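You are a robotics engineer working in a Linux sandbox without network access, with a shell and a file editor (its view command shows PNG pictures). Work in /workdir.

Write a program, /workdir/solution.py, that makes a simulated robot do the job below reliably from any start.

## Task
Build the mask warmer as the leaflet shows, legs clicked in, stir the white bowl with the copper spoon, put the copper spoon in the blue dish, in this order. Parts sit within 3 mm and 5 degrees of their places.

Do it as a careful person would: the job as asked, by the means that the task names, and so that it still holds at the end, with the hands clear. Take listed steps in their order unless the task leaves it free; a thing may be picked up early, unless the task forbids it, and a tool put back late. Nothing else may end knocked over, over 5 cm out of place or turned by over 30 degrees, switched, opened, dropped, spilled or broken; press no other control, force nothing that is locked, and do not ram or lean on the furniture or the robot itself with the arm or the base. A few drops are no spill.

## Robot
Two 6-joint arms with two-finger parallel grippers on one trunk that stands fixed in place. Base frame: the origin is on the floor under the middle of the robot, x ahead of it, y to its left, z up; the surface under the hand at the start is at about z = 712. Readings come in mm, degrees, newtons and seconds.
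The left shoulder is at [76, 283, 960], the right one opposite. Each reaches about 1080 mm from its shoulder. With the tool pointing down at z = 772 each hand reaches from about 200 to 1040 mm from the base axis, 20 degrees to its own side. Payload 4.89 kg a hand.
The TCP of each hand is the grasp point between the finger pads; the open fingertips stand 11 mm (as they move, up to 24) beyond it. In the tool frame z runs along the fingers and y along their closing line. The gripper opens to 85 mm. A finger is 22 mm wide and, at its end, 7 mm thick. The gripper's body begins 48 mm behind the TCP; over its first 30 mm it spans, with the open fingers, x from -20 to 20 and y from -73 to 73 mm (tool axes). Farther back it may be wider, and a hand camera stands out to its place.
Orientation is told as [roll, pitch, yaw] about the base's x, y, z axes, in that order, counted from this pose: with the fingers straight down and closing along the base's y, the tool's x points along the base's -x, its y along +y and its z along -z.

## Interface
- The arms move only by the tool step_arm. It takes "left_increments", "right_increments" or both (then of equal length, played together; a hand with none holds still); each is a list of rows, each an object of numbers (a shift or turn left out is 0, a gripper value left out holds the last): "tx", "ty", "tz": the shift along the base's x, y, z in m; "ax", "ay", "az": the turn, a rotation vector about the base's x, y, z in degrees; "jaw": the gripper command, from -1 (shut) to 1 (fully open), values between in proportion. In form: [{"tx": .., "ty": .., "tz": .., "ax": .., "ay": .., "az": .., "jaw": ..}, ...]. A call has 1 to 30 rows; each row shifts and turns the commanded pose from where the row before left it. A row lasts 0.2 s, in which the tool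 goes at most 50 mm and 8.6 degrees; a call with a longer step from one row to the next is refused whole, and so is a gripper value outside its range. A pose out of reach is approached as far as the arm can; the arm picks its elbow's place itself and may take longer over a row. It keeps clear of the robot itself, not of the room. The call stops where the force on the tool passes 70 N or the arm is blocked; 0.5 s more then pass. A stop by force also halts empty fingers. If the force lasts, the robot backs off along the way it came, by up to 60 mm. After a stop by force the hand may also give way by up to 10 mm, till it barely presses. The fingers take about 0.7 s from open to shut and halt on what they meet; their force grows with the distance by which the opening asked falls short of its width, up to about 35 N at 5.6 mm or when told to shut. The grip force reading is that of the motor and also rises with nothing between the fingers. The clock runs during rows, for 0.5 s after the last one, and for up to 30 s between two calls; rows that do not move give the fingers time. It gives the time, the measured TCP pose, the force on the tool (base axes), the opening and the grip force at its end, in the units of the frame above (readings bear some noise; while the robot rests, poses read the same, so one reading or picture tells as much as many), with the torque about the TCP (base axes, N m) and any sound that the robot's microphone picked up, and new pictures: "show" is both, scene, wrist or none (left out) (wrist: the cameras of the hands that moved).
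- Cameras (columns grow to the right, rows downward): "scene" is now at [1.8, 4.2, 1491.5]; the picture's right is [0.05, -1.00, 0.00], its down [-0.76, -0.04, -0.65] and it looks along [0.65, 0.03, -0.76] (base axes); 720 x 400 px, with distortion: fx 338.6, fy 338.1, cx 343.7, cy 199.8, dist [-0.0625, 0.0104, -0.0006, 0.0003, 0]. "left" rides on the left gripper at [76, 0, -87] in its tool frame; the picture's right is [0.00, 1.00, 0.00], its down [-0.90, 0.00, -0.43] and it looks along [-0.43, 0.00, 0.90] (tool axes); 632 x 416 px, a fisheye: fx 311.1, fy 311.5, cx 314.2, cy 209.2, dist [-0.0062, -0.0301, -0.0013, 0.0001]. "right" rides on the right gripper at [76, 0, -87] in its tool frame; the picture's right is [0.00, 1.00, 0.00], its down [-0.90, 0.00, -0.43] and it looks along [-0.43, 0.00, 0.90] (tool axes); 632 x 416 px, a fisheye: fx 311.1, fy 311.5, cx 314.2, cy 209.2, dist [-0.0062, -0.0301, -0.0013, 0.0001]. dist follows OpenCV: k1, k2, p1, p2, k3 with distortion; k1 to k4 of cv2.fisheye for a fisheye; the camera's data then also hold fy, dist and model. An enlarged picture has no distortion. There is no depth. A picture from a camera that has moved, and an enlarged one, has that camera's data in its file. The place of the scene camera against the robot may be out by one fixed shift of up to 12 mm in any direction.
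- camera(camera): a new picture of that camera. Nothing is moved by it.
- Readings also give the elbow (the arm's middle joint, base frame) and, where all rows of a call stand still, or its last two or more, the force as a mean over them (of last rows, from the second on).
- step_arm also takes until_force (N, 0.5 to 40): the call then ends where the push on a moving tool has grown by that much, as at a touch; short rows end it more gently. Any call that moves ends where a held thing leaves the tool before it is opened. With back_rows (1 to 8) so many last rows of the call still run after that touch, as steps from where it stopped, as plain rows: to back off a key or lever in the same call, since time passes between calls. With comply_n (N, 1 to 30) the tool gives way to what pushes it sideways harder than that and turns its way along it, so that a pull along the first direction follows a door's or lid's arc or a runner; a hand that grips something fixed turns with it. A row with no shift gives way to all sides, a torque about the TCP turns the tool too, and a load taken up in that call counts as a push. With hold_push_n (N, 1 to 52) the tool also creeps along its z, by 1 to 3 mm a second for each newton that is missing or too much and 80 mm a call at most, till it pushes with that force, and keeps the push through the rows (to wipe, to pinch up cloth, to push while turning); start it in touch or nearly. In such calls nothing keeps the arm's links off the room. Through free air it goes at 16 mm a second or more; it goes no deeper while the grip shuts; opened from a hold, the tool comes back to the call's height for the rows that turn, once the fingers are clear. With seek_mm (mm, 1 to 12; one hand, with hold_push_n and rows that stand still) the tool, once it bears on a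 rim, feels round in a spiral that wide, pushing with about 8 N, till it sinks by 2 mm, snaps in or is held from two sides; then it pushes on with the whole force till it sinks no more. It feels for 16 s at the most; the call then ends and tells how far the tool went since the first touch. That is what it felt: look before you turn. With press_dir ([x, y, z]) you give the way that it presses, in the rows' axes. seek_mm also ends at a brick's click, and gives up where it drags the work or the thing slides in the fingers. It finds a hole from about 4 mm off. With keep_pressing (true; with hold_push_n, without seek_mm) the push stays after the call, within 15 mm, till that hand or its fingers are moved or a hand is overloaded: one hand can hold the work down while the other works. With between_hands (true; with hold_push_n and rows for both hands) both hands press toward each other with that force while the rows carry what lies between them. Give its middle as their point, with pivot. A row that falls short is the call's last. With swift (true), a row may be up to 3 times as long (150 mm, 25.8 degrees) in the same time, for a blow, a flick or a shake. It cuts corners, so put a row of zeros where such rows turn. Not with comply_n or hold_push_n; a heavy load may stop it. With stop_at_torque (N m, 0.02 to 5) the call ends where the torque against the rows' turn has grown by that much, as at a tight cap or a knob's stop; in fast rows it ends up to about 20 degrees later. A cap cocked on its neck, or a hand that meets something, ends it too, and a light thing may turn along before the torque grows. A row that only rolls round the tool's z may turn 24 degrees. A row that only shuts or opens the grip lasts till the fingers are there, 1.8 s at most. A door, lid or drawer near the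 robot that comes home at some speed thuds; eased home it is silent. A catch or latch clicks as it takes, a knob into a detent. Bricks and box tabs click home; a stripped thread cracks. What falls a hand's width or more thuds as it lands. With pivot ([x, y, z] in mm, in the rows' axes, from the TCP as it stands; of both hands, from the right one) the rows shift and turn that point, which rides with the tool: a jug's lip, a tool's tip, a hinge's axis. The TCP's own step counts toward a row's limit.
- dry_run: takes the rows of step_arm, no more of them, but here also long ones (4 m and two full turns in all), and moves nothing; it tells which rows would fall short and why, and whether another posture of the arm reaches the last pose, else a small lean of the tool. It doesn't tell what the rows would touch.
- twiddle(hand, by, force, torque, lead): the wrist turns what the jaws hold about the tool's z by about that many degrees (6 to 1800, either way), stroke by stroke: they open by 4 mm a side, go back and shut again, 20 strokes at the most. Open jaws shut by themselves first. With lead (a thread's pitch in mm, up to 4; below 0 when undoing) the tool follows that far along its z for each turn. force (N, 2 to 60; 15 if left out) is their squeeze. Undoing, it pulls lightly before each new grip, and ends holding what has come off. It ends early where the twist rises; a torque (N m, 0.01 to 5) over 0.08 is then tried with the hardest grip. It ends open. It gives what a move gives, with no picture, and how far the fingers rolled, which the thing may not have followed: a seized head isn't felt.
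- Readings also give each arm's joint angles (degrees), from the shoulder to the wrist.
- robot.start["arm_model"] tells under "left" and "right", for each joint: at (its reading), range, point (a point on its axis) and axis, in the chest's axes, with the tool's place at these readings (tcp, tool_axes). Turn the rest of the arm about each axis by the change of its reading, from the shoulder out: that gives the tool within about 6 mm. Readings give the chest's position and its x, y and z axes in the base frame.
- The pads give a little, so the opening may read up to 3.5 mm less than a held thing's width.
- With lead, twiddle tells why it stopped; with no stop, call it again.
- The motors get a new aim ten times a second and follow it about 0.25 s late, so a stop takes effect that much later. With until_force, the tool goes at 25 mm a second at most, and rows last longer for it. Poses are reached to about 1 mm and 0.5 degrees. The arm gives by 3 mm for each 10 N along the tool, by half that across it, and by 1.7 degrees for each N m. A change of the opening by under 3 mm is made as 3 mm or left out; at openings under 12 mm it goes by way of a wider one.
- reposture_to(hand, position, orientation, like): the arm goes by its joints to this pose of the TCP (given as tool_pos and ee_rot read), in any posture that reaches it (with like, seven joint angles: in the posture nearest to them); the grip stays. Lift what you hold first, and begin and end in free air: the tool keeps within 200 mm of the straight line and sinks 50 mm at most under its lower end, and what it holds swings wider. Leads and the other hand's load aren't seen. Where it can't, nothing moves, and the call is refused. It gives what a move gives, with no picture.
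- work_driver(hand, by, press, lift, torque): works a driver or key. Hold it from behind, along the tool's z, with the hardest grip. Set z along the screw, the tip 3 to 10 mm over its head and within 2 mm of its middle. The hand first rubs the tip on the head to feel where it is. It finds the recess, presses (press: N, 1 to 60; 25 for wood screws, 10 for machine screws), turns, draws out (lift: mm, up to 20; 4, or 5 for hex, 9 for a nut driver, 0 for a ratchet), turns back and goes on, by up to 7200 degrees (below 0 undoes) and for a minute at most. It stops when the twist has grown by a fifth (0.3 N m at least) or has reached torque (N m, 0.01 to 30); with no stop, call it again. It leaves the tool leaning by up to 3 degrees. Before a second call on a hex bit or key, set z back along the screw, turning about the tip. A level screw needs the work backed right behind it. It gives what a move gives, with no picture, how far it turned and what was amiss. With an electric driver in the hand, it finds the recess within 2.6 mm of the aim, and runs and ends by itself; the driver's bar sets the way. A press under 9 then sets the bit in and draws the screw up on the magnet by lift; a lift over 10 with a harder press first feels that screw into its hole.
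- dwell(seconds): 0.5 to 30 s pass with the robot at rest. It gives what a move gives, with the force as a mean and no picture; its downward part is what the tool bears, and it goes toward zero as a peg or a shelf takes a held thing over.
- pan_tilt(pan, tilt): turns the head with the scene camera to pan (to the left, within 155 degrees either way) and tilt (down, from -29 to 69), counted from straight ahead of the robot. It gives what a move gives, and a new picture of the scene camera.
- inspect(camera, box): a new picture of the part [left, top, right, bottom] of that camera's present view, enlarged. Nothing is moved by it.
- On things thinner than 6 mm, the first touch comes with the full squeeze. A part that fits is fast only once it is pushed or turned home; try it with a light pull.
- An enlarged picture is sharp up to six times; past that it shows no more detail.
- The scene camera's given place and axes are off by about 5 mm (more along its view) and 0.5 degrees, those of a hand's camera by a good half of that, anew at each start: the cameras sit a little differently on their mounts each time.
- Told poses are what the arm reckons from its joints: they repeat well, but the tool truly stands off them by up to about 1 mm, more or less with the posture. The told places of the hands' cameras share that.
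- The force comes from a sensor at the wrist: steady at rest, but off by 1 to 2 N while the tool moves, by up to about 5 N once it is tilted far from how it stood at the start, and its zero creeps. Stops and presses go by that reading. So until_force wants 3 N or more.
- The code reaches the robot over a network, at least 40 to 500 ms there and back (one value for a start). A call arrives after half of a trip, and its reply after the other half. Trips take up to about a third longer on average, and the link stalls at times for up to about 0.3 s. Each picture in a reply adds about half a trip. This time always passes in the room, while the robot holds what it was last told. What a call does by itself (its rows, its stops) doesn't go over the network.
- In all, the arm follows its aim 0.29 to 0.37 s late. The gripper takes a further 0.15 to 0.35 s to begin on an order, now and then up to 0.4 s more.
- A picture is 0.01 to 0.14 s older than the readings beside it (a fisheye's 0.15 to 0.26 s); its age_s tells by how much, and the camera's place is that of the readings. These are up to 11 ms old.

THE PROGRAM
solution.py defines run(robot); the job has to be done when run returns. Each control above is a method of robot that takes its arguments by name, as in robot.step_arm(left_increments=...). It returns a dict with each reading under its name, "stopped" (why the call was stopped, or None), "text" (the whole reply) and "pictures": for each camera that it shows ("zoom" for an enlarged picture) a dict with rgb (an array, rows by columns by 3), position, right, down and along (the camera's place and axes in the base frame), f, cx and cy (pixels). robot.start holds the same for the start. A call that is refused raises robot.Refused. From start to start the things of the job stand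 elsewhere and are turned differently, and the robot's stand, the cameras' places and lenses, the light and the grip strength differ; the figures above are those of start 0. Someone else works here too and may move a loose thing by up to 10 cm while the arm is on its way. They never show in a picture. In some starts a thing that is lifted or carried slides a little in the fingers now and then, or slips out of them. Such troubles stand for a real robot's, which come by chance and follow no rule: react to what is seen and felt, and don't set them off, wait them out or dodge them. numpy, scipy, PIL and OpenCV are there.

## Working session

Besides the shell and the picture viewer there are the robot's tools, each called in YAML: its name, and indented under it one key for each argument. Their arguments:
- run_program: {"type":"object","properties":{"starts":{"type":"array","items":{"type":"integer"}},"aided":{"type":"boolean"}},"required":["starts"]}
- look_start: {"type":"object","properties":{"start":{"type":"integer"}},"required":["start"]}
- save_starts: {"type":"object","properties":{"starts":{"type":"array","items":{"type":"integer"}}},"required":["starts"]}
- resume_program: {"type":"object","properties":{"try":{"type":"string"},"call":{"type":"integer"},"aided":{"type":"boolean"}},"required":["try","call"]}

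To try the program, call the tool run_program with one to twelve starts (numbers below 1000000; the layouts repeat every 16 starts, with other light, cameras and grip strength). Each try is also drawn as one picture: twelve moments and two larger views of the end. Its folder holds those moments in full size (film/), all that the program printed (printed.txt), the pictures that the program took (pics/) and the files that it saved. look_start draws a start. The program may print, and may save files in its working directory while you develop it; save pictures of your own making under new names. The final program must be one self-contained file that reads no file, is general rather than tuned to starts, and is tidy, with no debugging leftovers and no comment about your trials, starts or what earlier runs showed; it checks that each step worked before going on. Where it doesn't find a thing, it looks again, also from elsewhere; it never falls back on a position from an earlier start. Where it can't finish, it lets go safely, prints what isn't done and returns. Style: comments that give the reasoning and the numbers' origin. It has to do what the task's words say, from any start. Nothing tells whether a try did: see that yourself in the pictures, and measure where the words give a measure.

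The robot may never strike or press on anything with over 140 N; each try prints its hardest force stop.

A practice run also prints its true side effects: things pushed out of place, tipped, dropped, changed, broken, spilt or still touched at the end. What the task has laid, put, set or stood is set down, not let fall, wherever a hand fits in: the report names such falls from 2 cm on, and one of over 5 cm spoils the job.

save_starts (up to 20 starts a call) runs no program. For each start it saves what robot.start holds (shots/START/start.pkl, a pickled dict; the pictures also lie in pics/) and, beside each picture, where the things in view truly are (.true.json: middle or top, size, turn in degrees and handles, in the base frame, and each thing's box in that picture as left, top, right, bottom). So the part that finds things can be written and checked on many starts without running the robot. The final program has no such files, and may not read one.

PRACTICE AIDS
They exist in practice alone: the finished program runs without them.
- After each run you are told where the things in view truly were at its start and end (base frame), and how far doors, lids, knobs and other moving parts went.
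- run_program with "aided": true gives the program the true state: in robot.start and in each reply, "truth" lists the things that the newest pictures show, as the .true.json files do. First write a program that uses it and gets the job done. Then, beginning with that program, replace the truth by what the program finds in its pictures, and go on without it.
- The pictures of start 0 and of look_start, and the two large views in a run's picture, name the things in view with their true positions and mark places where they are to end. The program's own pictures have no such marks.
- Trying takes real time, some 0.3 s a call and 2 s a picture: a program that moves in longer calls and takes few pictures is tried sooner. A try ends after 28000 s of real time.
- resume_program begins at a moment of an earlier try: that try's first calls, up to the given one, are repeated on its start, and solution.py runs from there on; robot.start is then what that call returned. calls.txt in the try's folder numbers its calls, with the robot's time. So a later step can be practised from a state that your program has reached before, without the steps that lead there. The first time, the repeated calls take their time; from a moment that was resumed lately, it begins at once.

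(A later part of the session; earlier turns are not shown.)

```bash
cd /workdir/dev; cat p1_geom.py p2_shapes.py
```

```text
import functools
import itertools

import cv2
import numpy as np
from scipy.ndimage import median_filter
from scipy.optimize import least_squares
from scipy.spatial import Delaunay, KDTree
from scipy.spatial.transform import Rotation


# ------------------------------------------------------------------ poses
# A pose is a 4x4 matrix, in mm, in the base frame unless it is said otherwise.

TABLE = 712.0
UP = np.array([0.0, 0.0, 1.0])
inv = np.linalg.inv
norm = np.linalg.norm


def turn(vector):
    """Rotation matrix of a rotation vector in degrees."""
    return Rotation.from_rotvec(np.asarray(vector, float), degrees=True).as_matrix()


def turn_vector(R):
    return Rotation.from_matrix(R[:3, :3]).as_rotvec(degrees=True)


def pose(place=(0, 0, 0), R=np.eye(3)):
    T = np.eye(4)
    T[:3, :3], T[:3, 3] = R, place
    return T


def flat(x, y, z, yaw=0.0):
    return pose((x, y, z), turn(yaw * UP))


def raised(T, height):
    return pose(height * UP) @ T


def nudged(T, d):
    """T shifted by d[:3] and turned about its own origin by d[3:] (degrees)."""
    return pose(T[:3, 3] + d[:3], turn(d[3:]) @ T[:3, :3])


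def about(T, point, axis):
    """The nudge that turns T about an axis through a point."""
    return np.concatenate([np.cross(np.radians(axis), T[:3, 3] - point), axis])


def apply(T, points):
    return np.asarray(points, float) @ T[:3, :3].T + T[:3, 3]


def heading(vector):
    return np.degrees(np.arctan2(vector[1], vector[0]))


def tilt(T):
    """Angle between a part's own up and the vertical."""
    return np.degrees(np.arccos(np.clip(T[2, 2], -1, 1)))


def apart(A, B):
    """Level distance between two poses."""
    return norm(A[:2, 3] - B[:2, 3])


def wrap(angle, period=360):
    return (angle + period / 2) % period - period / 2


# ------------------------------------------------------------------ shapes
# The parts are found by their edges, which hold up under any light. Each shape has its
# origin in the middle of its underside. The sizes were measured in enlarged pictures.

def line(*corners, step=3.0):
    """Points along a chain of corners, each with its direction."""
    rows = []
    for a, b in itertools.pairwise(np.array(corners, float)):
        count = max(1, round(norm(b - a) / step))
        share = (np.arange(count)[:, None] + 0.5) / count
        rows.append(np.hstack([a + share * (b - a), np.tile((b - a) / norm(b - a), (count, 1))]))
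    return np.vstack(rows)


def circle(radius, z, x=0.0, y=0.0):
    a = np.linspace(0, 2 * np.pi, int(np.clip(3 * radius, 20, 90)), endpoint=False)
    c, s = np.cos(a), np.sin(a)
    return np.column_stack([x + radius * c, y + radius * s, z + 0 * a, -s, c, 0 * a])


def oblong(x, y, z, corner=0.0):
    """A rectangle of these half sizes with rounded corners."""
    angles = np.radians(np.linspace(0, 90, 5 if corner else 1))
    ring = [(sx * (x - corner) + corner * np.cos(a + k * np.pi / 2),
             sy * (y - corner) + corner * np.sin(a + k * np.pi / 2), z)
            for k, (sx, sy) in enumerate([(1, 1), (-1, 1), (-1, -1), (1, -1)]) for a in angles]
    return line(*ring, ring[0])


class Box:
    def __init__(self, low, high):
        self.low, self.high = np.minimum(low, high), np.maximum(low, high)

    def crossed(self, start, way):
        a, b = (self.low - start) / way, (self.high - start) / way
        enter, leave = np.minimum(a, b).max(1), np.maximum(a, b).min(1)
        return np.maximum(enter, 0) < np.minimum(leave, 1)

    def points(self):
        """Points on its faces, closer together than a leg is thick."""
        ticks = [np.linspace(a, b, int((b - a) / 9) + 2) for a, b in zip(self.low, self.high)]
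        grid = np.stack(np.meshgrid(*ticks), -1).reshape(-1, 3)
        return grid[((grid == self.low) | (grid == self.high)).any(1)]


class Tube:
    """An upright tube, solid if its inner radius is 0."""

    def __init__(self, inner, outer, low, high):
        self.inner, self.outer, self.low, self.high = inner, outer, low, high

    def crossed(self, start, way):
        ends = np.clip((np.array([[self.low], [self.high]]) - start[:, 2]) / way[:, 2], 0, 1)
        first, last = ends.min(0), ends.max(0)
        nearest = -(start[:, :2] * way[:, :2]).sum(1) / (way[:, :2] ** 2).sum(1)
        radii = [norm(start[:, :2] + t[:, None] * way[:, :2], axis=1)
                 for t in (first, last, np.clip(nearest, first, last))]
        return (first < last) & (radii[2] < self.outer) & (np.maximum(*radii[:2]) >= self.inner)

    def points(self):
        return np.vstack([circle(self.outer, z)[:, :3] for z in (self.low, self.high)])


class Shape:
    """edges: points with directions. solids: what hides edges. walls: round walls, whose outline
    depends on the viewpoint, as (radius, z) below and above. period: the turn after which it
    looks the same (0 if round). colour: a test that should hold at the points of patch, and not
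    at those of halo. least: the share of its edges that shows under any light."""

    def __init__(self, name, edges, solids=(), walls=(), period=0, colour=None, patch=None, halo=(), least=0.6):
        self.name, self.edges = name, np.vstack(edges)
        self.solids, self.walls, self.period, self.least = solids, walls, period, least
        self.colour, self.patch, self.halo = colour, patch, np.reshape(halo, (-1, 3))
        self.radius = norm(self.edges[:, :2], axis=1).max()
        self.points = np.vstack([self.edges[::3, :3], *(solid.points() for solid in solids)])
        self.height = self.points[:, 2].max()
        self.size = norm(self.points - self.height / 2 * UP, axis=1).max()

    def middle(self, T):
        return apply(T, self.height / 2 * UP)

    def outline(self, T, eye):
        """The edges as seen from the point eye, in the shape's own frame."""
        eye = apply(inv(T), eye)
        rows = [self.edges]
        for (r0, z0), (r1, z1) in self.walls:
            slope = (r1 - r0) / (z1 - z0)
            reach = (r0 + slope * (eye[2] - z0)) / max(norm(eye[:2]), 1e-6)
            if abs(reach) < 1:
                for side in (-1, 1):
                    a = np.arctan2(eye[1], eye[0]) + side * np.arccos(reach)
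                    out = np.array([np.cos(a), np.sin(a), 0])
                    rows.append(line(r0 * out + z0 * UP, r1 * out + z1 * UP, step=2.0))
        return np.vstack(rows)


def disc(inner, outer, z):
    return np.vstack([circle(r, z)[::3, :3] for r in np.linspace(inner, outer, 3)])


def stripes(a, b, *sides):
    """Points from a to b, set off along y by each of the sides."""
    return np.vstack([line(a, b)[:, :3] + (0, side, 0) for side in sides])


# Colours are told against the table around the thing, which takes the light's own colour out:
# how much lighter, redder (red over green) and yellower (green over blue), in logarithms.
def glass_red(light, red, yellow):
    return (light < -0.2) & (red > 0.26)


def wax(light, red, yellow):
    return (light > 0.02) & (red < 0.09) & (yellow - red > 0.08)


def golden(light, red, yellow):
    return yellow > 0.3


def blue(light, red, yellow):
    return (light > -0.3) & (red + yellow < -0.3)


def slate(light, red, yellow):
    return (light < -0.1) & (red + yellow < -0.15)


def walnut(light, red, yellow):
    return (light < -0.2) & (red > 0)


def copper(light, red, yellow):
    return red > 0.11


SOCKETS = [(x, y) for x in (-52, 52) for y in (-52, 52)]
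SLOTS = [(x, 0) for x in (-75, -25, 25, 75)]
BASE = Shape("base", [oblong(75, 75, 20), circle(25, 20)] + [circle(4.5, 20, *s) for s in SOCKETS],
             [Box((-74, -74, 0), (74, 74, 19.5))], period=90,
             colour=slate, patch=disc(35, 65, 20))
BLOCK = Shape("leg block", [oblong(100, 25, 20)], [Box((-99, -24, 0), (99, 24, 19.5))], period=180,
              colour=walnut, patch=oblong(92, 18, 20)[::2, :3], least=0.5)
CUP = Shape("cup", [circle(24, 30), circle(21, 30), circle(24, 0)], [Tube(21.5, 23.5, 0, 29.5)],
            [((24, 0), (24, 30))], colour=glass_red, patch=disc(17, 22, 30))
CANDLE = Shape("candle", [circle(18.9, 39.3), circle(18.9, 1)], [Tube(0, 18.4, 0, 39)],
               [((19, 1), (19, 39))], colour=wax, patch=disc(5, 14, 40))
LEG = Shape("leg", [circle(7, 77), circle(7, 11)], [Tube(0, 3.5, 0, 11), Tube(0, 6.7, 11, 76.5), Tube(0, 3.2, 77, 89)],
            [((7, 11), (7, 77))], colour=golden,
            patch=stripes((0, 0, 15), (0, 0, 73), -3, 3), halo=stripes((0, 0, 15), (0, 0, 73), -14, 14))
PLATE = Shape("plate", [oblong(70, 70, 5), circle(20, 5), circle(55.5, 18.5), circle(53.5, 16)]
              + [circle(4, 5, *s) for s in SOCKETS],
              [Box((-69, -69, 0), (69, 69, 4.5)), Tube(54.5, 57.5, 5, 17.5)], period=90)
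BOWL = Shape("bowl", [circle(61.2, 63), circle(59, 64.5), circle(49, 22), circle(50.2, 0.7)],
             [Tube(0, 49.8, 0, 20), Tube(51.5, 54, 20, 45), Tube(54, 57, 45, 58), Tube(56.5, 60.5, 58, 62.5)],
             colour=golden, patch=disc(30, 44, 22), least=0.5)
DISH = Shape("dish", [oblong(106, 36, 12, 20)], [Box((-100, -30, 0), (100, 30, 3))], period=180,
             colour=blue, patch=oblong(80, 15, 5)[::2, :3])
# One side of the spoon, from the end of its handle to the tip of its bowl: x, half width, z.
SPOON_SIDE = np.array([
    (-87.5, 0, 2), (-85, 4.2, 2), (-80, 6.2, 2.5), (-64, 6, 5), (-44, 5, 8), (-24, 3.5, 11.8), (-4, 2.8, 15),
    (16, 2, 14.5), (26, 2, 11), (34.5, 2, 8), (37, 7, 8), (44, 12.8, 8), (53, 15.9, 8), (62, 16.5, 8),
    (73, 14, 8), (82, 8.5, 8), (87.5, 0, 8)])
SPOON = Shape("spoon", [line(*SPOON_SIDE), line(*SPOON_SIDE * (1, -1, 1))], period=360, colour=copper,
              patch=np.vstack([stripes((-75, 0, 4), (0, 0, 15), 0), disc(4, 11, 6) + (60, 0, 0)]),
              halo=np.vstack([stripes((-75, 0, 4), (20, 0, 10), -15, 15), stripes((45, 0, 8), (75, 0, 8), -26, 26)]))

# A leg that has fallen lies on its side, and the spoon may lie face down, on its neck and its tip.
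ON_ITS_SIDE = pose((-44, 0, 7), turn((0, 90, 0)))
FACE_DOWN = pose((0, 0, 17.5), turn((0, 6.5, 0)) @ turn((180, 0, 0)))
LYING_LEG = Shape("lying leg", [oblong(33, 7, 7)], period=180, colour=golden,
                  patch=apply(ON_ITS_SIDE, LEG.patch), halo=stripes((-27, 0, 7), (27, 0, 7), -14, 14))
# Where a part may come to rest: the outline to search for, the part's poses in that outline's
# frame, and heights over the table. The base and the block are 20 mm high, their holes end at
# 9 mm, and what lies on the legs is at about 95 mm.
LANDINGS = {CUP: [(CUP, [pose()], (0, 15))], CANDLE: [(CANDLE, [pose()], (0, 20))],
            LEG: [(LYING_LEG, [ON_ITS_SIDE], (0, 10, 20)), (LEG, [pose()], (9,))],
            PLATE: [(PLATE, [pose()], (0, 95))], BOWL: [(BOWL, [pose()], (0, 95))],
            SPOON: [(SPOON, [pose(), FACE_DOWN], (0, 20, 95))]}


def fingertip(gap):
    """How far the fingertips stand beyond the TCP: the linkage swings them on an arc."""
    return np.interp(gap, [0, 14, 25, 37, 48, 60, 85], [23.9, 24.4, 24.0, 22.8, 21.2, 18.8, 11.1])


def hand_solids(gap):
    """The gripper in the tool frame, a little oversize, for masking it in its camera's pictures."""
    tip, half = fingertip(gap), gap / 2
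    solids = [Box((-40, -48, -260), (40, 48, -62))]
    for s in (-1, 1):
        solids += [Box((-13, s * (half - 0.7), tip - 40), (13, s * (half + 10), tip + 2)),
                   Box((-11, s * half, tip - 40), (11, s * (half + 17), tip - 5)),
                   Box((-21, s * (half - 1), tip - 60), (21, s * (half + 24), tip - 38)),
                   Box((-21, s * 5, -85), (21, s * (67 + gap / 9), tip - 56))]
    return solids


@functools.cache
def hand_points(gap):
    """Points all over the gripper and the housing of its camera, in the tool frame."""
    return np.vstack([box.points() for box in [*hand_solids(gap), Box((45, -24, -125), (102, 24, -70))]])
```

```bash
cd /workdir/dev; cat p3_vision.py p4_arm.py
```

```text
# ------------------------------------------------------------------ pictures

class View:
    """A picture with its camera. blockers: (pose, solids) of what rides with that camera."""

    def __init__(self, picture, blockers=()):
        self.picture, self.blockers = picture, list(blockers)
        axes = np.column_stack([picture[k] for k in ("right", "down", "along")])
        self.camera = pose(picture["position"], axes)

    def logs(self):
        """In logarithms an edge is as strong in shade as in the sun; the 20 keeps the grain down."""
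        return np.log(cv2.GaussianBlur(np.float32(self.picture["rgb"]), (0, 0), 0.8) + 20)

    def project(self, points):
        c = self.picture
        x, y, z = np.moveaxis(apply(inv(self.camera), points), -1, 0)
        if c.get("model") == "fisheye":
            r = np.hypot(x, y) + 1e-9
            a = np.arctan2(r, z)
            scale = np.where(a < 1.05, a * np.polyval([*c["dist"][::-1], 1], a * a), 9) / r
        else:
            scale = 1 / np.maximum(z, 1e-3)
            if c.get("model") == "radial":
                # Only for aiming enlargements, so the tiny tangential terms are left out.
                scale = scale * np.polyval([c["dist"][1], c["dist"][0], 1], (x * x + y * y) * scale ** 2)
        return np.stack([c["f"] * x * scale + c["cx"], c.get("fy", c["f"]) * y * scale + c["cy"]], -1)

    def inside(self, pixels, border=3):
        return ((pixels >= border) & (pixels < np.array(self.picture["rgb"].shape[1::-1]) - border)).all(-1)

    def sees(self, points, blockers=()):
        """Which points are in the picture and not behind one of the solids."""
        eye = self.camera[:3, 3]
        seen = self.inside(self.project(points))
        starts = points + 0.8 * (eye - points) / norm(eye - points, axis=1, keepdims=True)
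        for T, solids in [*self.blockers, *blockers]:
            start = apply(inv(T), starts)
            way = apply(inv(T), eye) - start + 1e-7
            for solid in solids:
                seen &= ~solid.crossed(start, way)
        return seen

    def pixel(self, point):
        """The size of a pixel at that point, in mm."""
        return norm(point - self.camera[:3, 3]) / self.picture["f"]

    def tints(self):
        """Each pixel's lightness, redness and yellowness against the median of the 30 cm around it."""
        cell = max(4.0, 20 * self.picture["f"] / (self.camera[2, 3] - TABLE))
        coarse = cv2.resize(self.logs, None, fx=1 / cell, fy=1 / cell, interpolation=cv2.INTER_AREA)
        around = cv2.resize(median_filter(coarse, (15, 15, 1)), self.logs.shape[1::-1])
        return (self.logs - around) @ np.float32([[1 / 3, 1, 0], [1 / 3, -1, 1], [1 / 3, 0, -1]])

    def tinted(self, colour, points):
        """Which of these points (rows by columns of them) pass that colour test."""
        pixels = self.project(points)
        return colour(*np.moveaxis(sample(self.tints, pixels), -1, 0)) & self.inside(pixels)


def stitched(tiles):
    """One picture from enlargements that share their camera's place and axes."""
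    f = tiles[0]["f"]
    corners = np.vstack([(np.array([(0, 0), t["rgb"].shape[1::-1]]) - (t["cx"], t["cy"])) * f / t["f"]
                         for t in tiles])
    (left, top), (width, height) = corners.min(0), np.ptp(corners, axis=0).astype(int)
    rgb = np.zeros((height, width, 3), np.uint8)
    for t in tiles:
        k = f / t["f"]
        shift = np.array([[k, 0, -left - k * t["cx"]], [0, k, -top - k * t["cy"]]])
        cv2.warpAffine(np.uint8(t["rgb"]), shift, (width, height), rgb, borderMode=cv2.BORDER_TRANSPARENT)
    return dict(tiles[0], rgb=rgb, fy=f, cx=-left, cy=-top)


def sample(image, pixels):
    return cv2.remap(image, np.clip(pixels, -9, 9999).astype(np.float32), None, cv2.INTER_LINEAR,
                     borderMode=cv2.BORDER_REPLICATE)


def edge_matches(view, shape, T, window, others=()):
    """For each visible edge point of the shape at T, the picture's edge within window mm of it.
    Gives the points (shape frame), the edges' pixels, their normals, and whether one was found."""
    rows = shape.outline(T, view.camera[:3, 3])
    rows = rows[view.sees(apply(T, rows[:, :3]), [(T, shape.solids), *others])]
    if not len(rows):
        return np.zeros((0, 3)), np.zeros((0, 2)), np.zeros((0, 2)), np.zeros(0, bool)
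    pixels = view.project(apply(T, rows[:, :3]))
    along = view.project(apply(T, rows[:, :3] + 0.1 * rows[:, 3:])) - pixels
    along /= norm(along, axis=1, keepdims=True) + 1e-12
    normal = along[:, ::-1] * (1, -1)
    span = max(2.0, window / view.pixel(T[:3, 3]))
    offsets = np.arange(-np.ceil(span) - 2, np.ceil(span) + 2.1, 0.5)
    across = pixels[:, None] + offsets[:, None] * normal[:, None]
    profile = np.mean([sample(view.logs, across + k * along[:, None]) for k in (-1.5, 0, 1.5)], 0)
    slope = norm(profile[:, 2:] - profile[:, :-2], axis=2)
    before, here, after, offsets = slope[:, :-2], slope[:, 1:-1], slope[:, 2:], offsets[2:-2]
    # The table's grain and soft shadows stay under 0.02 a pixel. Of several edges a strong,
    # near one is taken.
    peak = (here >= before) & (here > after) & (here > 0.02) & (abs(offsets) <= span)
    merit = peak * np.sqrt(here) * np.exp(-(offsets / span) ** 2)
    index = np.arange(len(rows)), merit.argmax(1)
    curve = np.minimum(before[index] - 2 * here[index] + after[index], -1e-9)
    offset = offsets[index[1]] + np.clip(0.25 * (before[index] - after[index]) / curve, -0.5, 0.5)
    found = merit.max(1) > 0
    # Where the picture is burnt out, a missing edge tells nothing.
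    keep = found | (profile[:, profile.shape[1] // 2].max(1) < np.log(252 + 20))
    return rows[keep, :3], (pixels + offset[:, None] * normal)[keep], normal[keep], found[keep]


def misses(view, T, matches):
    """How far, in pixels, the shape at T lies from the edges that were matched."""
    points, edges, normal, found = matches
    return ((view.project(apply(T, points[found])) - edges[found]) * normal[found]).sum(1)


def agreement(views, shape, T, others=()):
    """The share of the shape's visible edge points that lie on an edge, and their number."""
    close = count = 0
    for view in views:
        matches = edge_matches(view, shape, T, 1.0, others)
        close += np.sum(abs(misses(view, T, matches)) < max(1.2, 0.5 / view.pixel(T[:3, 3])))
        count += len(matches[0])
    return close / max(1, count), count


def fit(views, shape, T, freedom, others=(), windows=(4, 2, 1, 1)):
    """Draws the shape from T onto the edges in one or more views. freedom holds the ways in which
    it may move, one a row, each as long as such a move is likely to be."""
    freedom = np.array(freedom, float)
    x, unit = np.zeros(len(freedom)), np.eye(len(freedom))
    for window in windows:
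        matched = [(view, edge_matches(view, shape, nudged(T, x @ freedom), window, others),
                    max(0.6, window / 4 / view.pixel(T[:3, 3]))) for view in views]
        for _ in range(3):
            miss, *moved = [np.concatenate([misses(view, P, matches) / scale for view, matches, scale in matched])
                            for P in (nudged(T, (x + d) @ freedom) for d in (0, *0.01 * unit))]
            slopes = (moved - miss) / 0.01
            # Stray edges count less. Neighbours err alike, so all together count as 20 readings.
            weights = 20 / max(20, len(miss)) / (1 + miss ** 2)
            x -= np.linalg.solve(slopes * weights @ slopes.T + unit, slopes * weights @ miss + x)
    return nudged(T, x @ freedom)


def wide_fit(views, shape, T, freedom, others=(), stride=1.0, enough=1.0):
    """fit draws the shape over no more than some 3 mm, so it is begun anew at strides to either side
    along each freedom, till enough of the edges agree or that makes no clear difference any more."""
    T = fit(views, shape, T, freedom, others)
    share = agreement(views, shape, T, others)[0]
    while share < enough:
        tries = [fit(views, shape, nudged(T, k * stride * np.array(way)), freedom, others)
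                 for way in freedom for k in (-3, -2, -1, 0, 1, 2, 3)]
        shares = [agreement(views, shape, other, others)[0] for other in tries]
        if max(shares) < share + 0.04:
            break
        T, share = tries[np.argmax(shares)], max(shares)
    return T


# Freedoms: a thing that stands slides and turns. A camera that is off along its view also shows
# it too high or too low, and one that has fallen may be tilted as well.
SLIDES = np.diag([6, 6, 0, 0, 0, 5])[[0, 1, 5]]
FLOATS = np.vstack([SLIDES, (0, 0, 7, 0, 0, 0)])


def tumbles(shape, T):
    return [*np.diag([5] * 6)[:3], *(about(T, shape.middle(T), 6 * axis) for axis in np.eye(3))]


def colour_share(view, shape, T, others=()):
    if shape.colour is None:
        return 1.0
    shares = []
    for points in (apply(T, shape.patch), apply(T, shape.halo)):
        points = points[view.sees(points, others)]
        shares.append(view.tinted(shape.colour, points[None]).mean() if len(points) else 0.0)
    return shares[0] - shares[1]


def foot_first(views, T):
    """A lying leg's pose the right way round: its foot is brass, and the pin on its top is steel."""
    foot, pin = (np.mean([sample(view.tints, view.project(apply(T, [[(0, 0, z) for z in heights]])))[..., 2]
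                          for view in views]) for heights in (range(2, 6), range(82, 86)))
    print('   ends', round(foot,2), round(pin,2)) #DBG
    return T if foot > pin else T @ pose((0, 0, 88), turn((180, 0, 0)))


def search(view, shape, centre, reach, cell, count=4):
    """The likeliest poses of a shape that stands at the height of centre, within reach of it.
    The picture is redrawn as a plan at each height where the shape has edges, and the edges of
    the plan are matched against the shape's, at every place and turn."""
    rim = int(shape.radius / cell) + 2
    ticks = np.arange(-int(reach / cell) - rim, int(reach / cell) + rim + 1) * cell
    grid = np.stack([*np.meshgrid(ticks, ticks), np.zeros((len(ticks),) * 2)], -1) + centre
    rows = shape.edges[(shape.edges[:, 2] > 1.5)]
    levels = np.round(rows[:, 2] / 4)
    smooth = cv2.GaussianBlur(view.logs, (0, 0), max(0.3, 0.35 * cell / view.pixel(centre)))
    plans = {}
    for level in np.unique(levels):
        pixels = view.project(grid + rows[levels == level, 2].mean() * UP)
        dy, dx = np.gradient(sample(smooth, pixels), axis=(0, 1))
        # Directions as doubled angles, so that light-to-dark and dark-to-light count alike;
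        # the strength levels off, so that a faint whole outline beats a bright piece of one.
        weight = view.inside(pixels) / ((dx * dx + dy * dy).sum(2) + 0.04 ** 2)
        plans[level] = [cv2.GaussianBlur(np.float32(weight * part.sum(2)), (0, 0), 0.8)
                        for part in (dx * dx - dy * dy, 2 * dx * dy)]
    if shape.colour:
        tinted = np.float32(view.tinted(shape.colour, grid + shape.patch[:, 2].mean() * UP))

    def match(plan, points, values):
        stamp = np.zeros((2 * rim + 1,) * 2, np.float32)
        cells = np.round(points[:, :2] / cell).astype(int) + rim
        np.add.at(stamp, (cells[:, 1], cells[:, 0]), values)
        return cv2.matchTemplate(plan, stamp, cv2.TM_CCORR)

    yaws = np.arange(0, shape.period or 1, np.degrees(2 * cell / shape.radius) if shape.period else 1)
    best, best_yaw = -np.inf, 0.0
    for yaw in yaws:
        R = turn(yaw * UP)
        doubled = 2 * (np.arctan2(rows[:, 4], rows[:, 3]) + np.radians(yaw + 90))
        score = sum(match(plan, rows[levels == level, :3] @ R.T, wave(doubled[levels == level]) / len(rows))
                    for level, pair in plans.items() for plan, wave in zip(pair, (np.cos, np.sin)))
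        if shape.colour:
            inner, outer = (match(tinted, p @ R.T, 1 / max(1, len(p))) for p in (shape.patch, shape.halo))
            score = score * (0.3 + 0.7 * np.maximum(inner - outer, 0))
        best, best_yaw = np.maximum(score, best), np.where(score > best, yaw, best_yaw)
    places = grid[rim:-rim, rim:-rim]
    found = []
    for _ in range(count):
        index = np.unravel_index(best.argmax(), best.shape)
        found.append((float(best[index]), flat(*places[index], best_yaw[index])))
        best[norm(places - places[index], axis=2) < 0.4 * shape.radius] = -np.inf
    return found



# ------------------------------------------------------------------ the arm

DOWN = np.diag([-1.0, 1.0, -1.0])
# From arm_model: where the left arm's first two axes cross.
SHOULDER = np.array([60.0, 420.0, 960.0])


class Trouble(Exception):
    """A step did not go as it should."""


def tool(yaw, lean=(0, 0)):
    """The tool's axes: leant about its own level x and y, and then turned about the vertical."""
    return turn(yaw * UP) @ turn((*lean, 0)) @ DOWN


def posture(T):
    """For the left tool at T: the arm's direction, the span from its shoulder to its wrist, and
    the last joint's angle. The lengths are those of arm_model."""
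    wrist = T[:3, 3] - 242 * T[:3, 2] - SHOULDER
    azimuth = np.arctan2(wrist[1], wrist[0]) + np.arcsin(min(1, 134 / norm(wrist[:2])))
    side = np.array([-np.sin(azimuth), np.cos(azimuth), 0])
    link = np.cross(T[:3, 2], side)
    link /= norm(link)
    roll = heading((-link @ T[:3, 0], -link @ T[:3, 1]))
    return np.degrees(azimuth), norm(wrist + 134 * side - 100 * link), roll


def within_reach(T, margin=22):
    """The arm is straight at 817 mm and its last joint ends at 175 degrees; both get a margin."""
    _, span, roll = posture(T)
    return span < 817 - margin and abs(roll) < 169


def drawn_in(T):
    """T, shifted toward the shoulder if the arm would have to be all but straight for it."""
    azimuth, span, _ = posture(T)
    return pose(turn(azimuth * UP) @ (min(0, 1.1 * (807 - span)), 0, 0)) @ T


def route(start, goal, step):
    """Poses from start to goal that begin and end gently, no more than step mm and 7 degrees apart.
    Yaw and lean change apart from each other, so a level load stays level, and the yaw goes the
    way round that the last joint can follow."""
    ends = []
    for T in (start, goal):
        _, _, z, w = Rotation.from_matrix(T[:3, :3] @ DOWN).as_quat()
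        azimuth, _, roll = posture(T)
        yaw = azimuth + roll + wrap(2 * heading((w, z)) - azimuth - roll)
        ends.append(np.array([*T[:3, 3], yaw, *turn_vector(turn(-yaw * UP) @ T[:3, :3] @ DOWN)[:2]]))
    change = ends[1] - ends[0]
    count = int(1.5 * max(norm(change[:3]) / step, norm(change[3:]) / 7)) + 1
    shares = np.arange(1, count + 1) / count
    return [pose(p[:3], tool(p[3], p[4:])) for p in ends[0] + np.outer(shares ** 2 * (3 - 2 * shares), change)]


class Arm:
    def __init__(self, robot, side):
        self.robot, self.side, self.reply = robot, side, robot.start

    @property
    def pose(self):
        R = Rotation.from_euler("xyz", self.reply[f"{self.side}_ee_rot"], degrees=True).as_matrix()
        return pose(self.reply[f"{self.side}_tool_pos"], R @ DOWN)

    @property
    def gap(self):
        return self.reply[f"{self.side}_grip_width"]

    def play(self, rows, **options):
        """Plays the rows and tells why they were stopped, if they were."""
        for first in range(0, len(rows), 30):
            self.reply = self.robot.step_arm(**{f"{self.side}_increments": rows[first:first + 30]}, **options)
            if self.reply["stopped"]:
                break
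        return self.reply["stopped"]

    def rows(self, poses):
        """Rows are counted from the measured pose, which also makes up for sag and backlash."""
        steps = [(*(b[:3, 3] - a[:3, 3]) / 1000, *turn_vector(b[:3, :3] @ a[:3, :3].T))
                 for a, b in itertools.pairwise([self.pose, *poses])]
        return [dict(zip(("tx", "ty", "tz", "ax", "ay", "az"), map(float, step))) for step in steps]

    def follow(self, poses):
        """Goes through free air. The still rows let the arm come to rest for a picture."""
        for _ in range(2):
            stopped = self.play(self.rows(poses) + [{}, {}])
            if stopped:
                raise Trouble(stopped)
            if norm(self.pose[:3, 3] - poses[-1][:3, 3]) < 3:
                return
            poses = route(self.pose, poses[-1], 15)
        raise Trouble("the arm fell short of its aim")

    def move(self, goal, step=40):
        self.follow(route(self.pose, goal, step))

    def creep(self, goal, step, force):
        """Goes straight to goal at step mm a row, and tells whether a touch ended that early."""
        change = goal[:3, 3] - self.pose[:3, 3]
        count = int(norm(change) / step) + 1
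        poses = [pose(self.pose[:3, 3] + change * (k + 1) / count, self.pose[:3, :3]) for k in range(count)]
        stopped = self.play(self.rows(poses) + [{}], until_force=force)
        if stopped and "left the tool" in stopped:
            raise Trouble(stopped)
        return bool(stopped)

    def push(self, force, **options):
        """Pushes straight down, and tells whether something was heard to snap in."""
        self.play([{}] * 6, hold_push_n=force, press_dir=[0, 0, -1], **options)
        return "heard: snap" in self.reply["text"]

    def ease_off(self):
        """Takes back a push, which leaves the aim about half a millimetre too deep for each newton."""
        for _ in range(3):
            force = self.reply[f"{self.side}_ft_force"][2]
            if force > 2.5:
                self.play([{"tz": force * 0.48 / 2000}] * 2 + [{}, {}])

    def open(self, gap):
        """Sets the fingers gap mm apart; 0 shuts them with their whole force."""
        self.play([{"jaw": gap / 42.5 - 1}, {}])
```

```bash
cd /workdir/dev; cat p5_world.py
```

```text
# ------------------------------------------------------------------ what stands where

# Beside the robot and high up, where the arms hide nothing of the table from the head.
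PARK = {"left": (450, 540, 1150), "right": (330, -620, 1150)}


class Thing:
    """A thing's pose is kept relative to what carries it (another thing, the arm, or None for the
    table), so that it goes along when that moves. One that is doubtful may lie any way."""

    def __init__(self, shape, T, support=None):
        self.shape, self.doubtful = shape, False
        self.put(T, support)

    def put(self, T, support):
        self.support, self.local = support, inv(support.pose) @ T if support else T

    @property
    def pose(self):
        return self.support.pose @ self.local if self.support else self.local

    @property
    def middle(self):
        return self.shape.middle(self.pose)

    @property
    def points(self):
        return apply(self.pose, self.shape.points)

    @property
    def top(self):
        return self.points[:, 2].max()

    def seen_at(self, T):
        """Takes over a pose from a picture: of the turns that look alike, the nearest to the old one."""
        turned = heading((inv(self.pose) @ T)[:, 0])
        alike = turned - wrap(turned, self.shape.period) if self.shape.period else turned
        self.put(T @ flat(0, 0, 0, -alike), self.support)


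class Cell:
    """The arm, the cameras and all that is known about the things on the table."""

    def __init__(self, robot):
        self.robot, self.arm = robot, Arm(robot, "left")
        self.things, self.table = [], TABLE
        self.lens = View(robot.start["pictures"]["left"])
        self.mount = inv(self.arm.pose) @ self.lens.camera
        self.mount_error, self.calibrated = np.zeros(6), False

    @property
    def load(self):
        return next((t for t in self.things if t.support is self.arm), None)

    def solids(self, but=()):
        return [(t.pose, t.shape.solids) for t in self.things if t not in but]

    # -------------------------------------------------------------- moving

    def bulk(self, gap):
        """Points that outline the hand and its load, in the tool frame."""
        load = [apply(self.load.local, self.load.shape.points)] if self.load else []
        return np.vstack([hand_points(gap), *load])

    def covered(self, points, height, but):
        """Whether one of the points is inside a thing, or has one within that height over it."""
        return any(solid.crossed(apply(inv(P), points), np.tile(height * P[2, :3] + 1e-7, (len(points), 1))).any()
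                   for P, solids in self.solids(but) for solid in solids)

    def clear(self, T, gap, but):
        """Whether the hand can come straight down to T. Its fingertips may touch what is under them."""
        points = apply(raised(T, 5), hand_points(gap))
        return points[:, 2].min() > self.table and not self.covered(points, 200, but)

    def safe_height(self, T):
        """The height of the TCP at which the hand and its load, near T, pass 18 mm over each thing
        that they come within 25 mm of. The table's other odds and ends are not known; they get 35 mm."""
        points = apply(T, self.bulk(self.arm.gap)[::5])
        floor = np.full(len(points), self.table + 35)
        for thing in self.things:
            if thing is not self.load:
                spread = norm(thing.points[:, :2] - thing.middle[:2], axis=1).max()
                near = norm(points[:, :2] - thing.middle[:2], axis=1) < spread + 25
                floor[near] = np.maximum(floor[near], thing.top)
        return T[2, 3] + (floor + 18 - points[:, 2]).max()

    def travel(self, goal):
        """Goes up, across and down to goal, no higher than it takes to clear the things on the way."""
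        step = 40 if not self.load else 22 if self.load.shape is BOWL else 32
        start = self.arm.pose
        height = max(self.safe_height(T) for T in [start, *route(start, goal, 25)])
        stops = [start, *(raised(T, max(0, height - T[2, 3])) for T in (start, goal)), goal]
        self.arm.follow([drawn_in(T) for a, b in itertools.pairwise(stops) for T in route(a, b, step)])

    # -------------------------------------------------------------- seeing

    def aimed(self, picture=None, hand=None):
        """A view of the hand's camera, put right by the mount's error. Without a picture it only
        tells what would be seen."""
        hand = self.arm.pose if hand is None else hand
        view = View(picture or self.lens.picture, [(hand, hand_solids(self.arm.gap))])
        told = view.camera if picture else hand @ self.mount
        view.camera = nudged(told, (self.mount_error.reshape(2, 3) @ hand[:3, :3].T).ravel())
        return view

    def look(self, point, radius):
        """A picture of all within radius of a point: enlarged, unless that needs the whole view."""
        view = self.aimed()
        size = np.array(view.picture["rgb"].shape[1::-1])
        half = max(55, int(radius / view.pixel(point)))
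        if half > 140:
            return self.aimed(self.robot.camera(camera="left")["pictures"]["left"])
        x, y = np.clip(view.project(point), half, size - half).astype(int).tolist()
        reply = self.robot.inspect(camera="left", box=[x - half, y - half, x + half, y + half])
        return self.aimed(reply["pictures"]["zoom"])

    def overview(self):
        """The table from the head, with the arm out of the way, in four enlarged quarters."""
        self.travel(pose(PARK["left"], DOWN))
        whole = View(self.robot.start["pictures"]["scene"])
        pixels = whole.project([(x, y, self.table) for x in (270, 700, 1150) for y in (-520, 0, 560)])
        size = whole.picture["rgb"].shape[1::-1]
        xs, ys = np.linspace(np.clip(pixels.min(0), 0, size), np.clip(pixels.max(0), 0, size), 3).T.astype(int)
        boxes = [[int(v) for v in (xs[i], ys[j], xs[i + 1], ys[j + 1])] for i in (0, 1) for j in (0, 1)]
        return View(stitched([self.robot.inspect(camera="scene", box=b)["pictures"]["zoom"] for b in boxes]))

    def guesses(self, overview, shape):
        """Where the overview suggests that a thing stands, the likeliest place first."""
        found = search(overview, shape, np.array([700, 0, self.table]), 480, 2.5 if shape.period else 2, 6)
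        # The head's camera may be a centimetre off, so the match is judged with the height left free.
        merits = [score * agreement([overview], shape, wide_fit([overview], shape, T, FLOATS, (), 0.3, 0.75))[0]
                  for score, T in found]
        return [found[i][1] for i in np.argsort(merits)[::-1]]

    def viewpoint(self, point, distance, roll=0):
        """A pose of the hand that shows the point from that distance, leaning no more than the
        reach asks for. With a load the point is looked at beside it, and only the spoon may lean."""
        azimuth = posture(pose(point, DOWN))[0]
        if self.load and self.load.shape is not SPOON:
            sight = (-0.1, -np.clip(self.load.local[1, 3] / 130, -0.4, 0.4), 0.92)
            level = turn(heading(self.load.pose[:, 0]) * UP) @ self.load.local[:3, :3].T
            options = [turn(yaw * UP) @ level for yaw in sorted(range(-180, 180, 20), key=abs)]
        else:
            sight = (-0.25, 0.25, 0.93) if self.load else (-0.37, 0, 0.93)
            options = [turn(turn(azimuth * UP) @ (0, -lean, 0)) @ tool(azimuth + roll) for lean in range(0, 50, 5)]
        for R in options:
            T = pose(point - R @ (distance * np.array(sight) + self.mount[:3, 3]), R)
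            T = raised(T, max(0, self.safe_height(T) - T[2, 3]))
            if within_reach(T):
                return T
        raise Trouble("it is out of reach")

    def visit(self, point, radius, distance, roll=0):
        self.travel(self.viewpoint(point, distance, roll))
        return self.look(point, radius)

    def recognise(self, views, thing, T, freedom, stride=0.3, enough=0.8):
        """The thing's pose near T, or None if the pictures don't bear it out."""
        others = self.solids(but=[thing])
        T = wide_fit(views, thing.shape, T, freedom, others, stride, enough)
        share, count = agreement(views, thing.shape, T, others)
        return T if count >= 25 and share > thing.shape.least else None

    def merit(self, views, thing, T):
        """How well the pictures show a thing at T: 0 where another thing is, and 0 for the wrong
        colour, unless nearly all edges agree. (Colours are told against the table, so they are
        less sure on other ground.) What is mostly hidden counts less."""
        shape, others = thing.shape, self.solids(but=[thing])
        share, count = agreement(views, shape, T, others)
        coloured = share > 0.85 or max(colour_share(view, shape, T, others) for view in views) > 0.12
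        return share * count / (count + 25) if coloured and not self.covered([shape.middle(T)], 0, [thing]) else 0

    def confirm(self, thing):
        """Checks from here that a thing is about where it was, and notes its exact place."""
        T = self.recognise([self.look(thing.middle, thing.shape.size + 20)], thing, thing.pose, SLIDES)
        if T is not None:
            thing.seen_at(T)
        return T is not None

    def spot(self, thing):
        """Looks for a thing that stands within 35 mm of where it is expected."""
        shape, place = thing.shape, thing.pose[:3, 3]
        view = self.visit(thing.middle, shape.radius + 50, 285)
        for _, guess in search(view, shape, place, 35, 1.4, 2):
            T = self.recognise([view], thing, guess, SLIDES if self.calibrated else FLOATS)
            if T is not None and self.merit([view], thing, T):
                thing.seen_at(raised(T, place[2] - T[2, 3]))
                return True
        return False

    def stations(self, thing, outlines):
        """Where to look for a lost thing, how far around, and with what roll of the hand: at its
        last place, then as far as it may have rolled or been moved, then where the head suggests."""
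        yield from ((thing.middle[:2], reach, roll) for reach, roll in ((60, 0), (200, 0), (200, 80), (200, -80)))
        if not self.load:
            overview = self.overview()
            yield from ((T[:2, 3], 200, 0) for outline in outlines for T in self.guesses(overview, outline)[:2])

    def seek(self, thing):
        """Finds a thing whichever way it lies. What one picture suggests has to hold in a second
        one from another side, which also tells its height and its tilt."""
        shape, refuted = thing.shape, []
        landings = LANDINGS.get(shape, [(shape, [pose()], (0,))])

        def freedom(T):
            return tumbles(shape, T) if shape in LANDINGS else SLIDES if self.calibrated else FLOATS

        for point, reach, roll in self.stations(thing, [outline for outline, _, _ in landings]):
            far = self.visit(np.array([*point, self.table]), reach + shape.size, 270 + reach / 2, roll)
            suspects = [fit([far], shape, guess @ rest, freedom(guess @ rest), self.solids(but=[thing]))
                        for outline, rests, levels in landings for level in levels
                        for _, guess in search(far, outline, np.array([*point, self.table + level]), reach, 1.2 + reach / 250)
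                        for rest in rests]
            suspects = sorted(((self.merit([far], thing, T), T) for T in suspects
                               if all(norm(shape.middle(T) - place) > 15 for place in refuted)), key=lambda s: -s[0])
            print('   suspects', shape.name, reach, roll, [(round(float(m),2), _p(T)) for m,T in suspects[:3]]) #DBG
            if not suspects or suspects[0][0] < 0.35:
                continue
            place = shape.middle(suspects[0][1])
            close = self.visit(place, shape.size + 25, 240, roll - np.copysign(80, roll))
            views = [far, close] if self.calibrated else [close]
            alike = [T for _, T in suspects if norm(shape.middle(T) - place) < 50][:4]
            found = [T for T in (self.recognise(views, thing, T, freedom(T)) for T in alike) if T is not None]
            T = max(found, key=lambda T: self.merit(views, thing, T), default=None)
            if T is not None and self.merit(views, thing, T):
                if shape not in LANDINGS:
                    return thing.seen_at(raised(T, self.table - T[2, 3]))
                return thing.put(foot_first(views, T) if shape is LEG and tilt(T) > 50 else T, None)
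            refuted.append(place)
        raise Trouble(f"the {shape.name} was not found")

    def locate(self, thing):
        if not self.load:
            self.arm.open(85)
        if thing.support:
            self.locate(thing.support)
            found = self.confirm(thing) or self.spot(thing)
        else:
            found = not thing.doubtful and self.spot(thing)
        if not found:
            self.seek(thing)
        thing.doubtful = False

    def calibrate(self, base):
        """The hand's camera sits up to 7 mm off its told place, mostly along its view. Seen with the
        hand turned three ways, the base is in one place only for the right error of the mount."""
        self.mount_error = np.zeros(6)
        shots = []
        for roll in (-90, 0, 90):
            view = self.visit(apply(base.pose, (0, 0, BASE.height)), 120, 260, roll)
            T = search(view, BASE, base.pose[:3, 3], 30, 1.5, 1)[0][1]
            T = self.recognise([view], base, T, np.diag([10, 10, 6, 0.4, 0.4, 3]))
            if T is None:
                raise Trouble("the base was not where it had been")
            base.seen_at(T)
            shots.append((view.picture, self.arm.pose, edge_matches(view, BASE, base.pose, 1)))
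            base.seen_at(flat(*T[:2, 3], self.table, heading(T[:, 0])))

        def residuals(x):
            self.mount_error = x[:6] * (2, 2, 5, 0.3, 0.3, 0.3)
            T = nudged(base.pose, x[6:] @ SLIDES)
            return np.concatenate([x, *(misses(self.aimed(p, hand), T, m) / 8 for p, hand, m in shots)])

        x = least_squares(residuals, np.zeros(9), loss="soft_l1").x
        if np.percentile(8 * abs(residuals(x)), 80) > 2:
            raise Trouble("the base moved while it was measured")
        base.seen_at(nudged(base.pose, x[6:] @ SLIDES))
        self.calibrated = True

    def feel_table(self, base):
        """One view can't tell a height from the camera's error along its view, so the shut
        fingertips touch the top of the base, between its recess and its edge."""
        spot = apply(base.pose, (50, 0, BASE.height))
        goal = pose(spot + fingertip(0) * UP, tool(posture(pose(spot, DOWN))[0]))
        self.arm.open(0)
        self.travel(raised(goal, 20))
        if not self.arm.creep(raised(goal, -15), 2, 4):
            raise Trouble("the base was not felt")
        step = self.arm.pose[2, 3] - goal[2, 3]
        self.table += step
        for thing in self.things:
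            if not thing.support:
                thing.put(raised(thing.pose, step), None)
        self.arm.move(raised(self.arm.pose, 30))
        self.arm.open(85)
```

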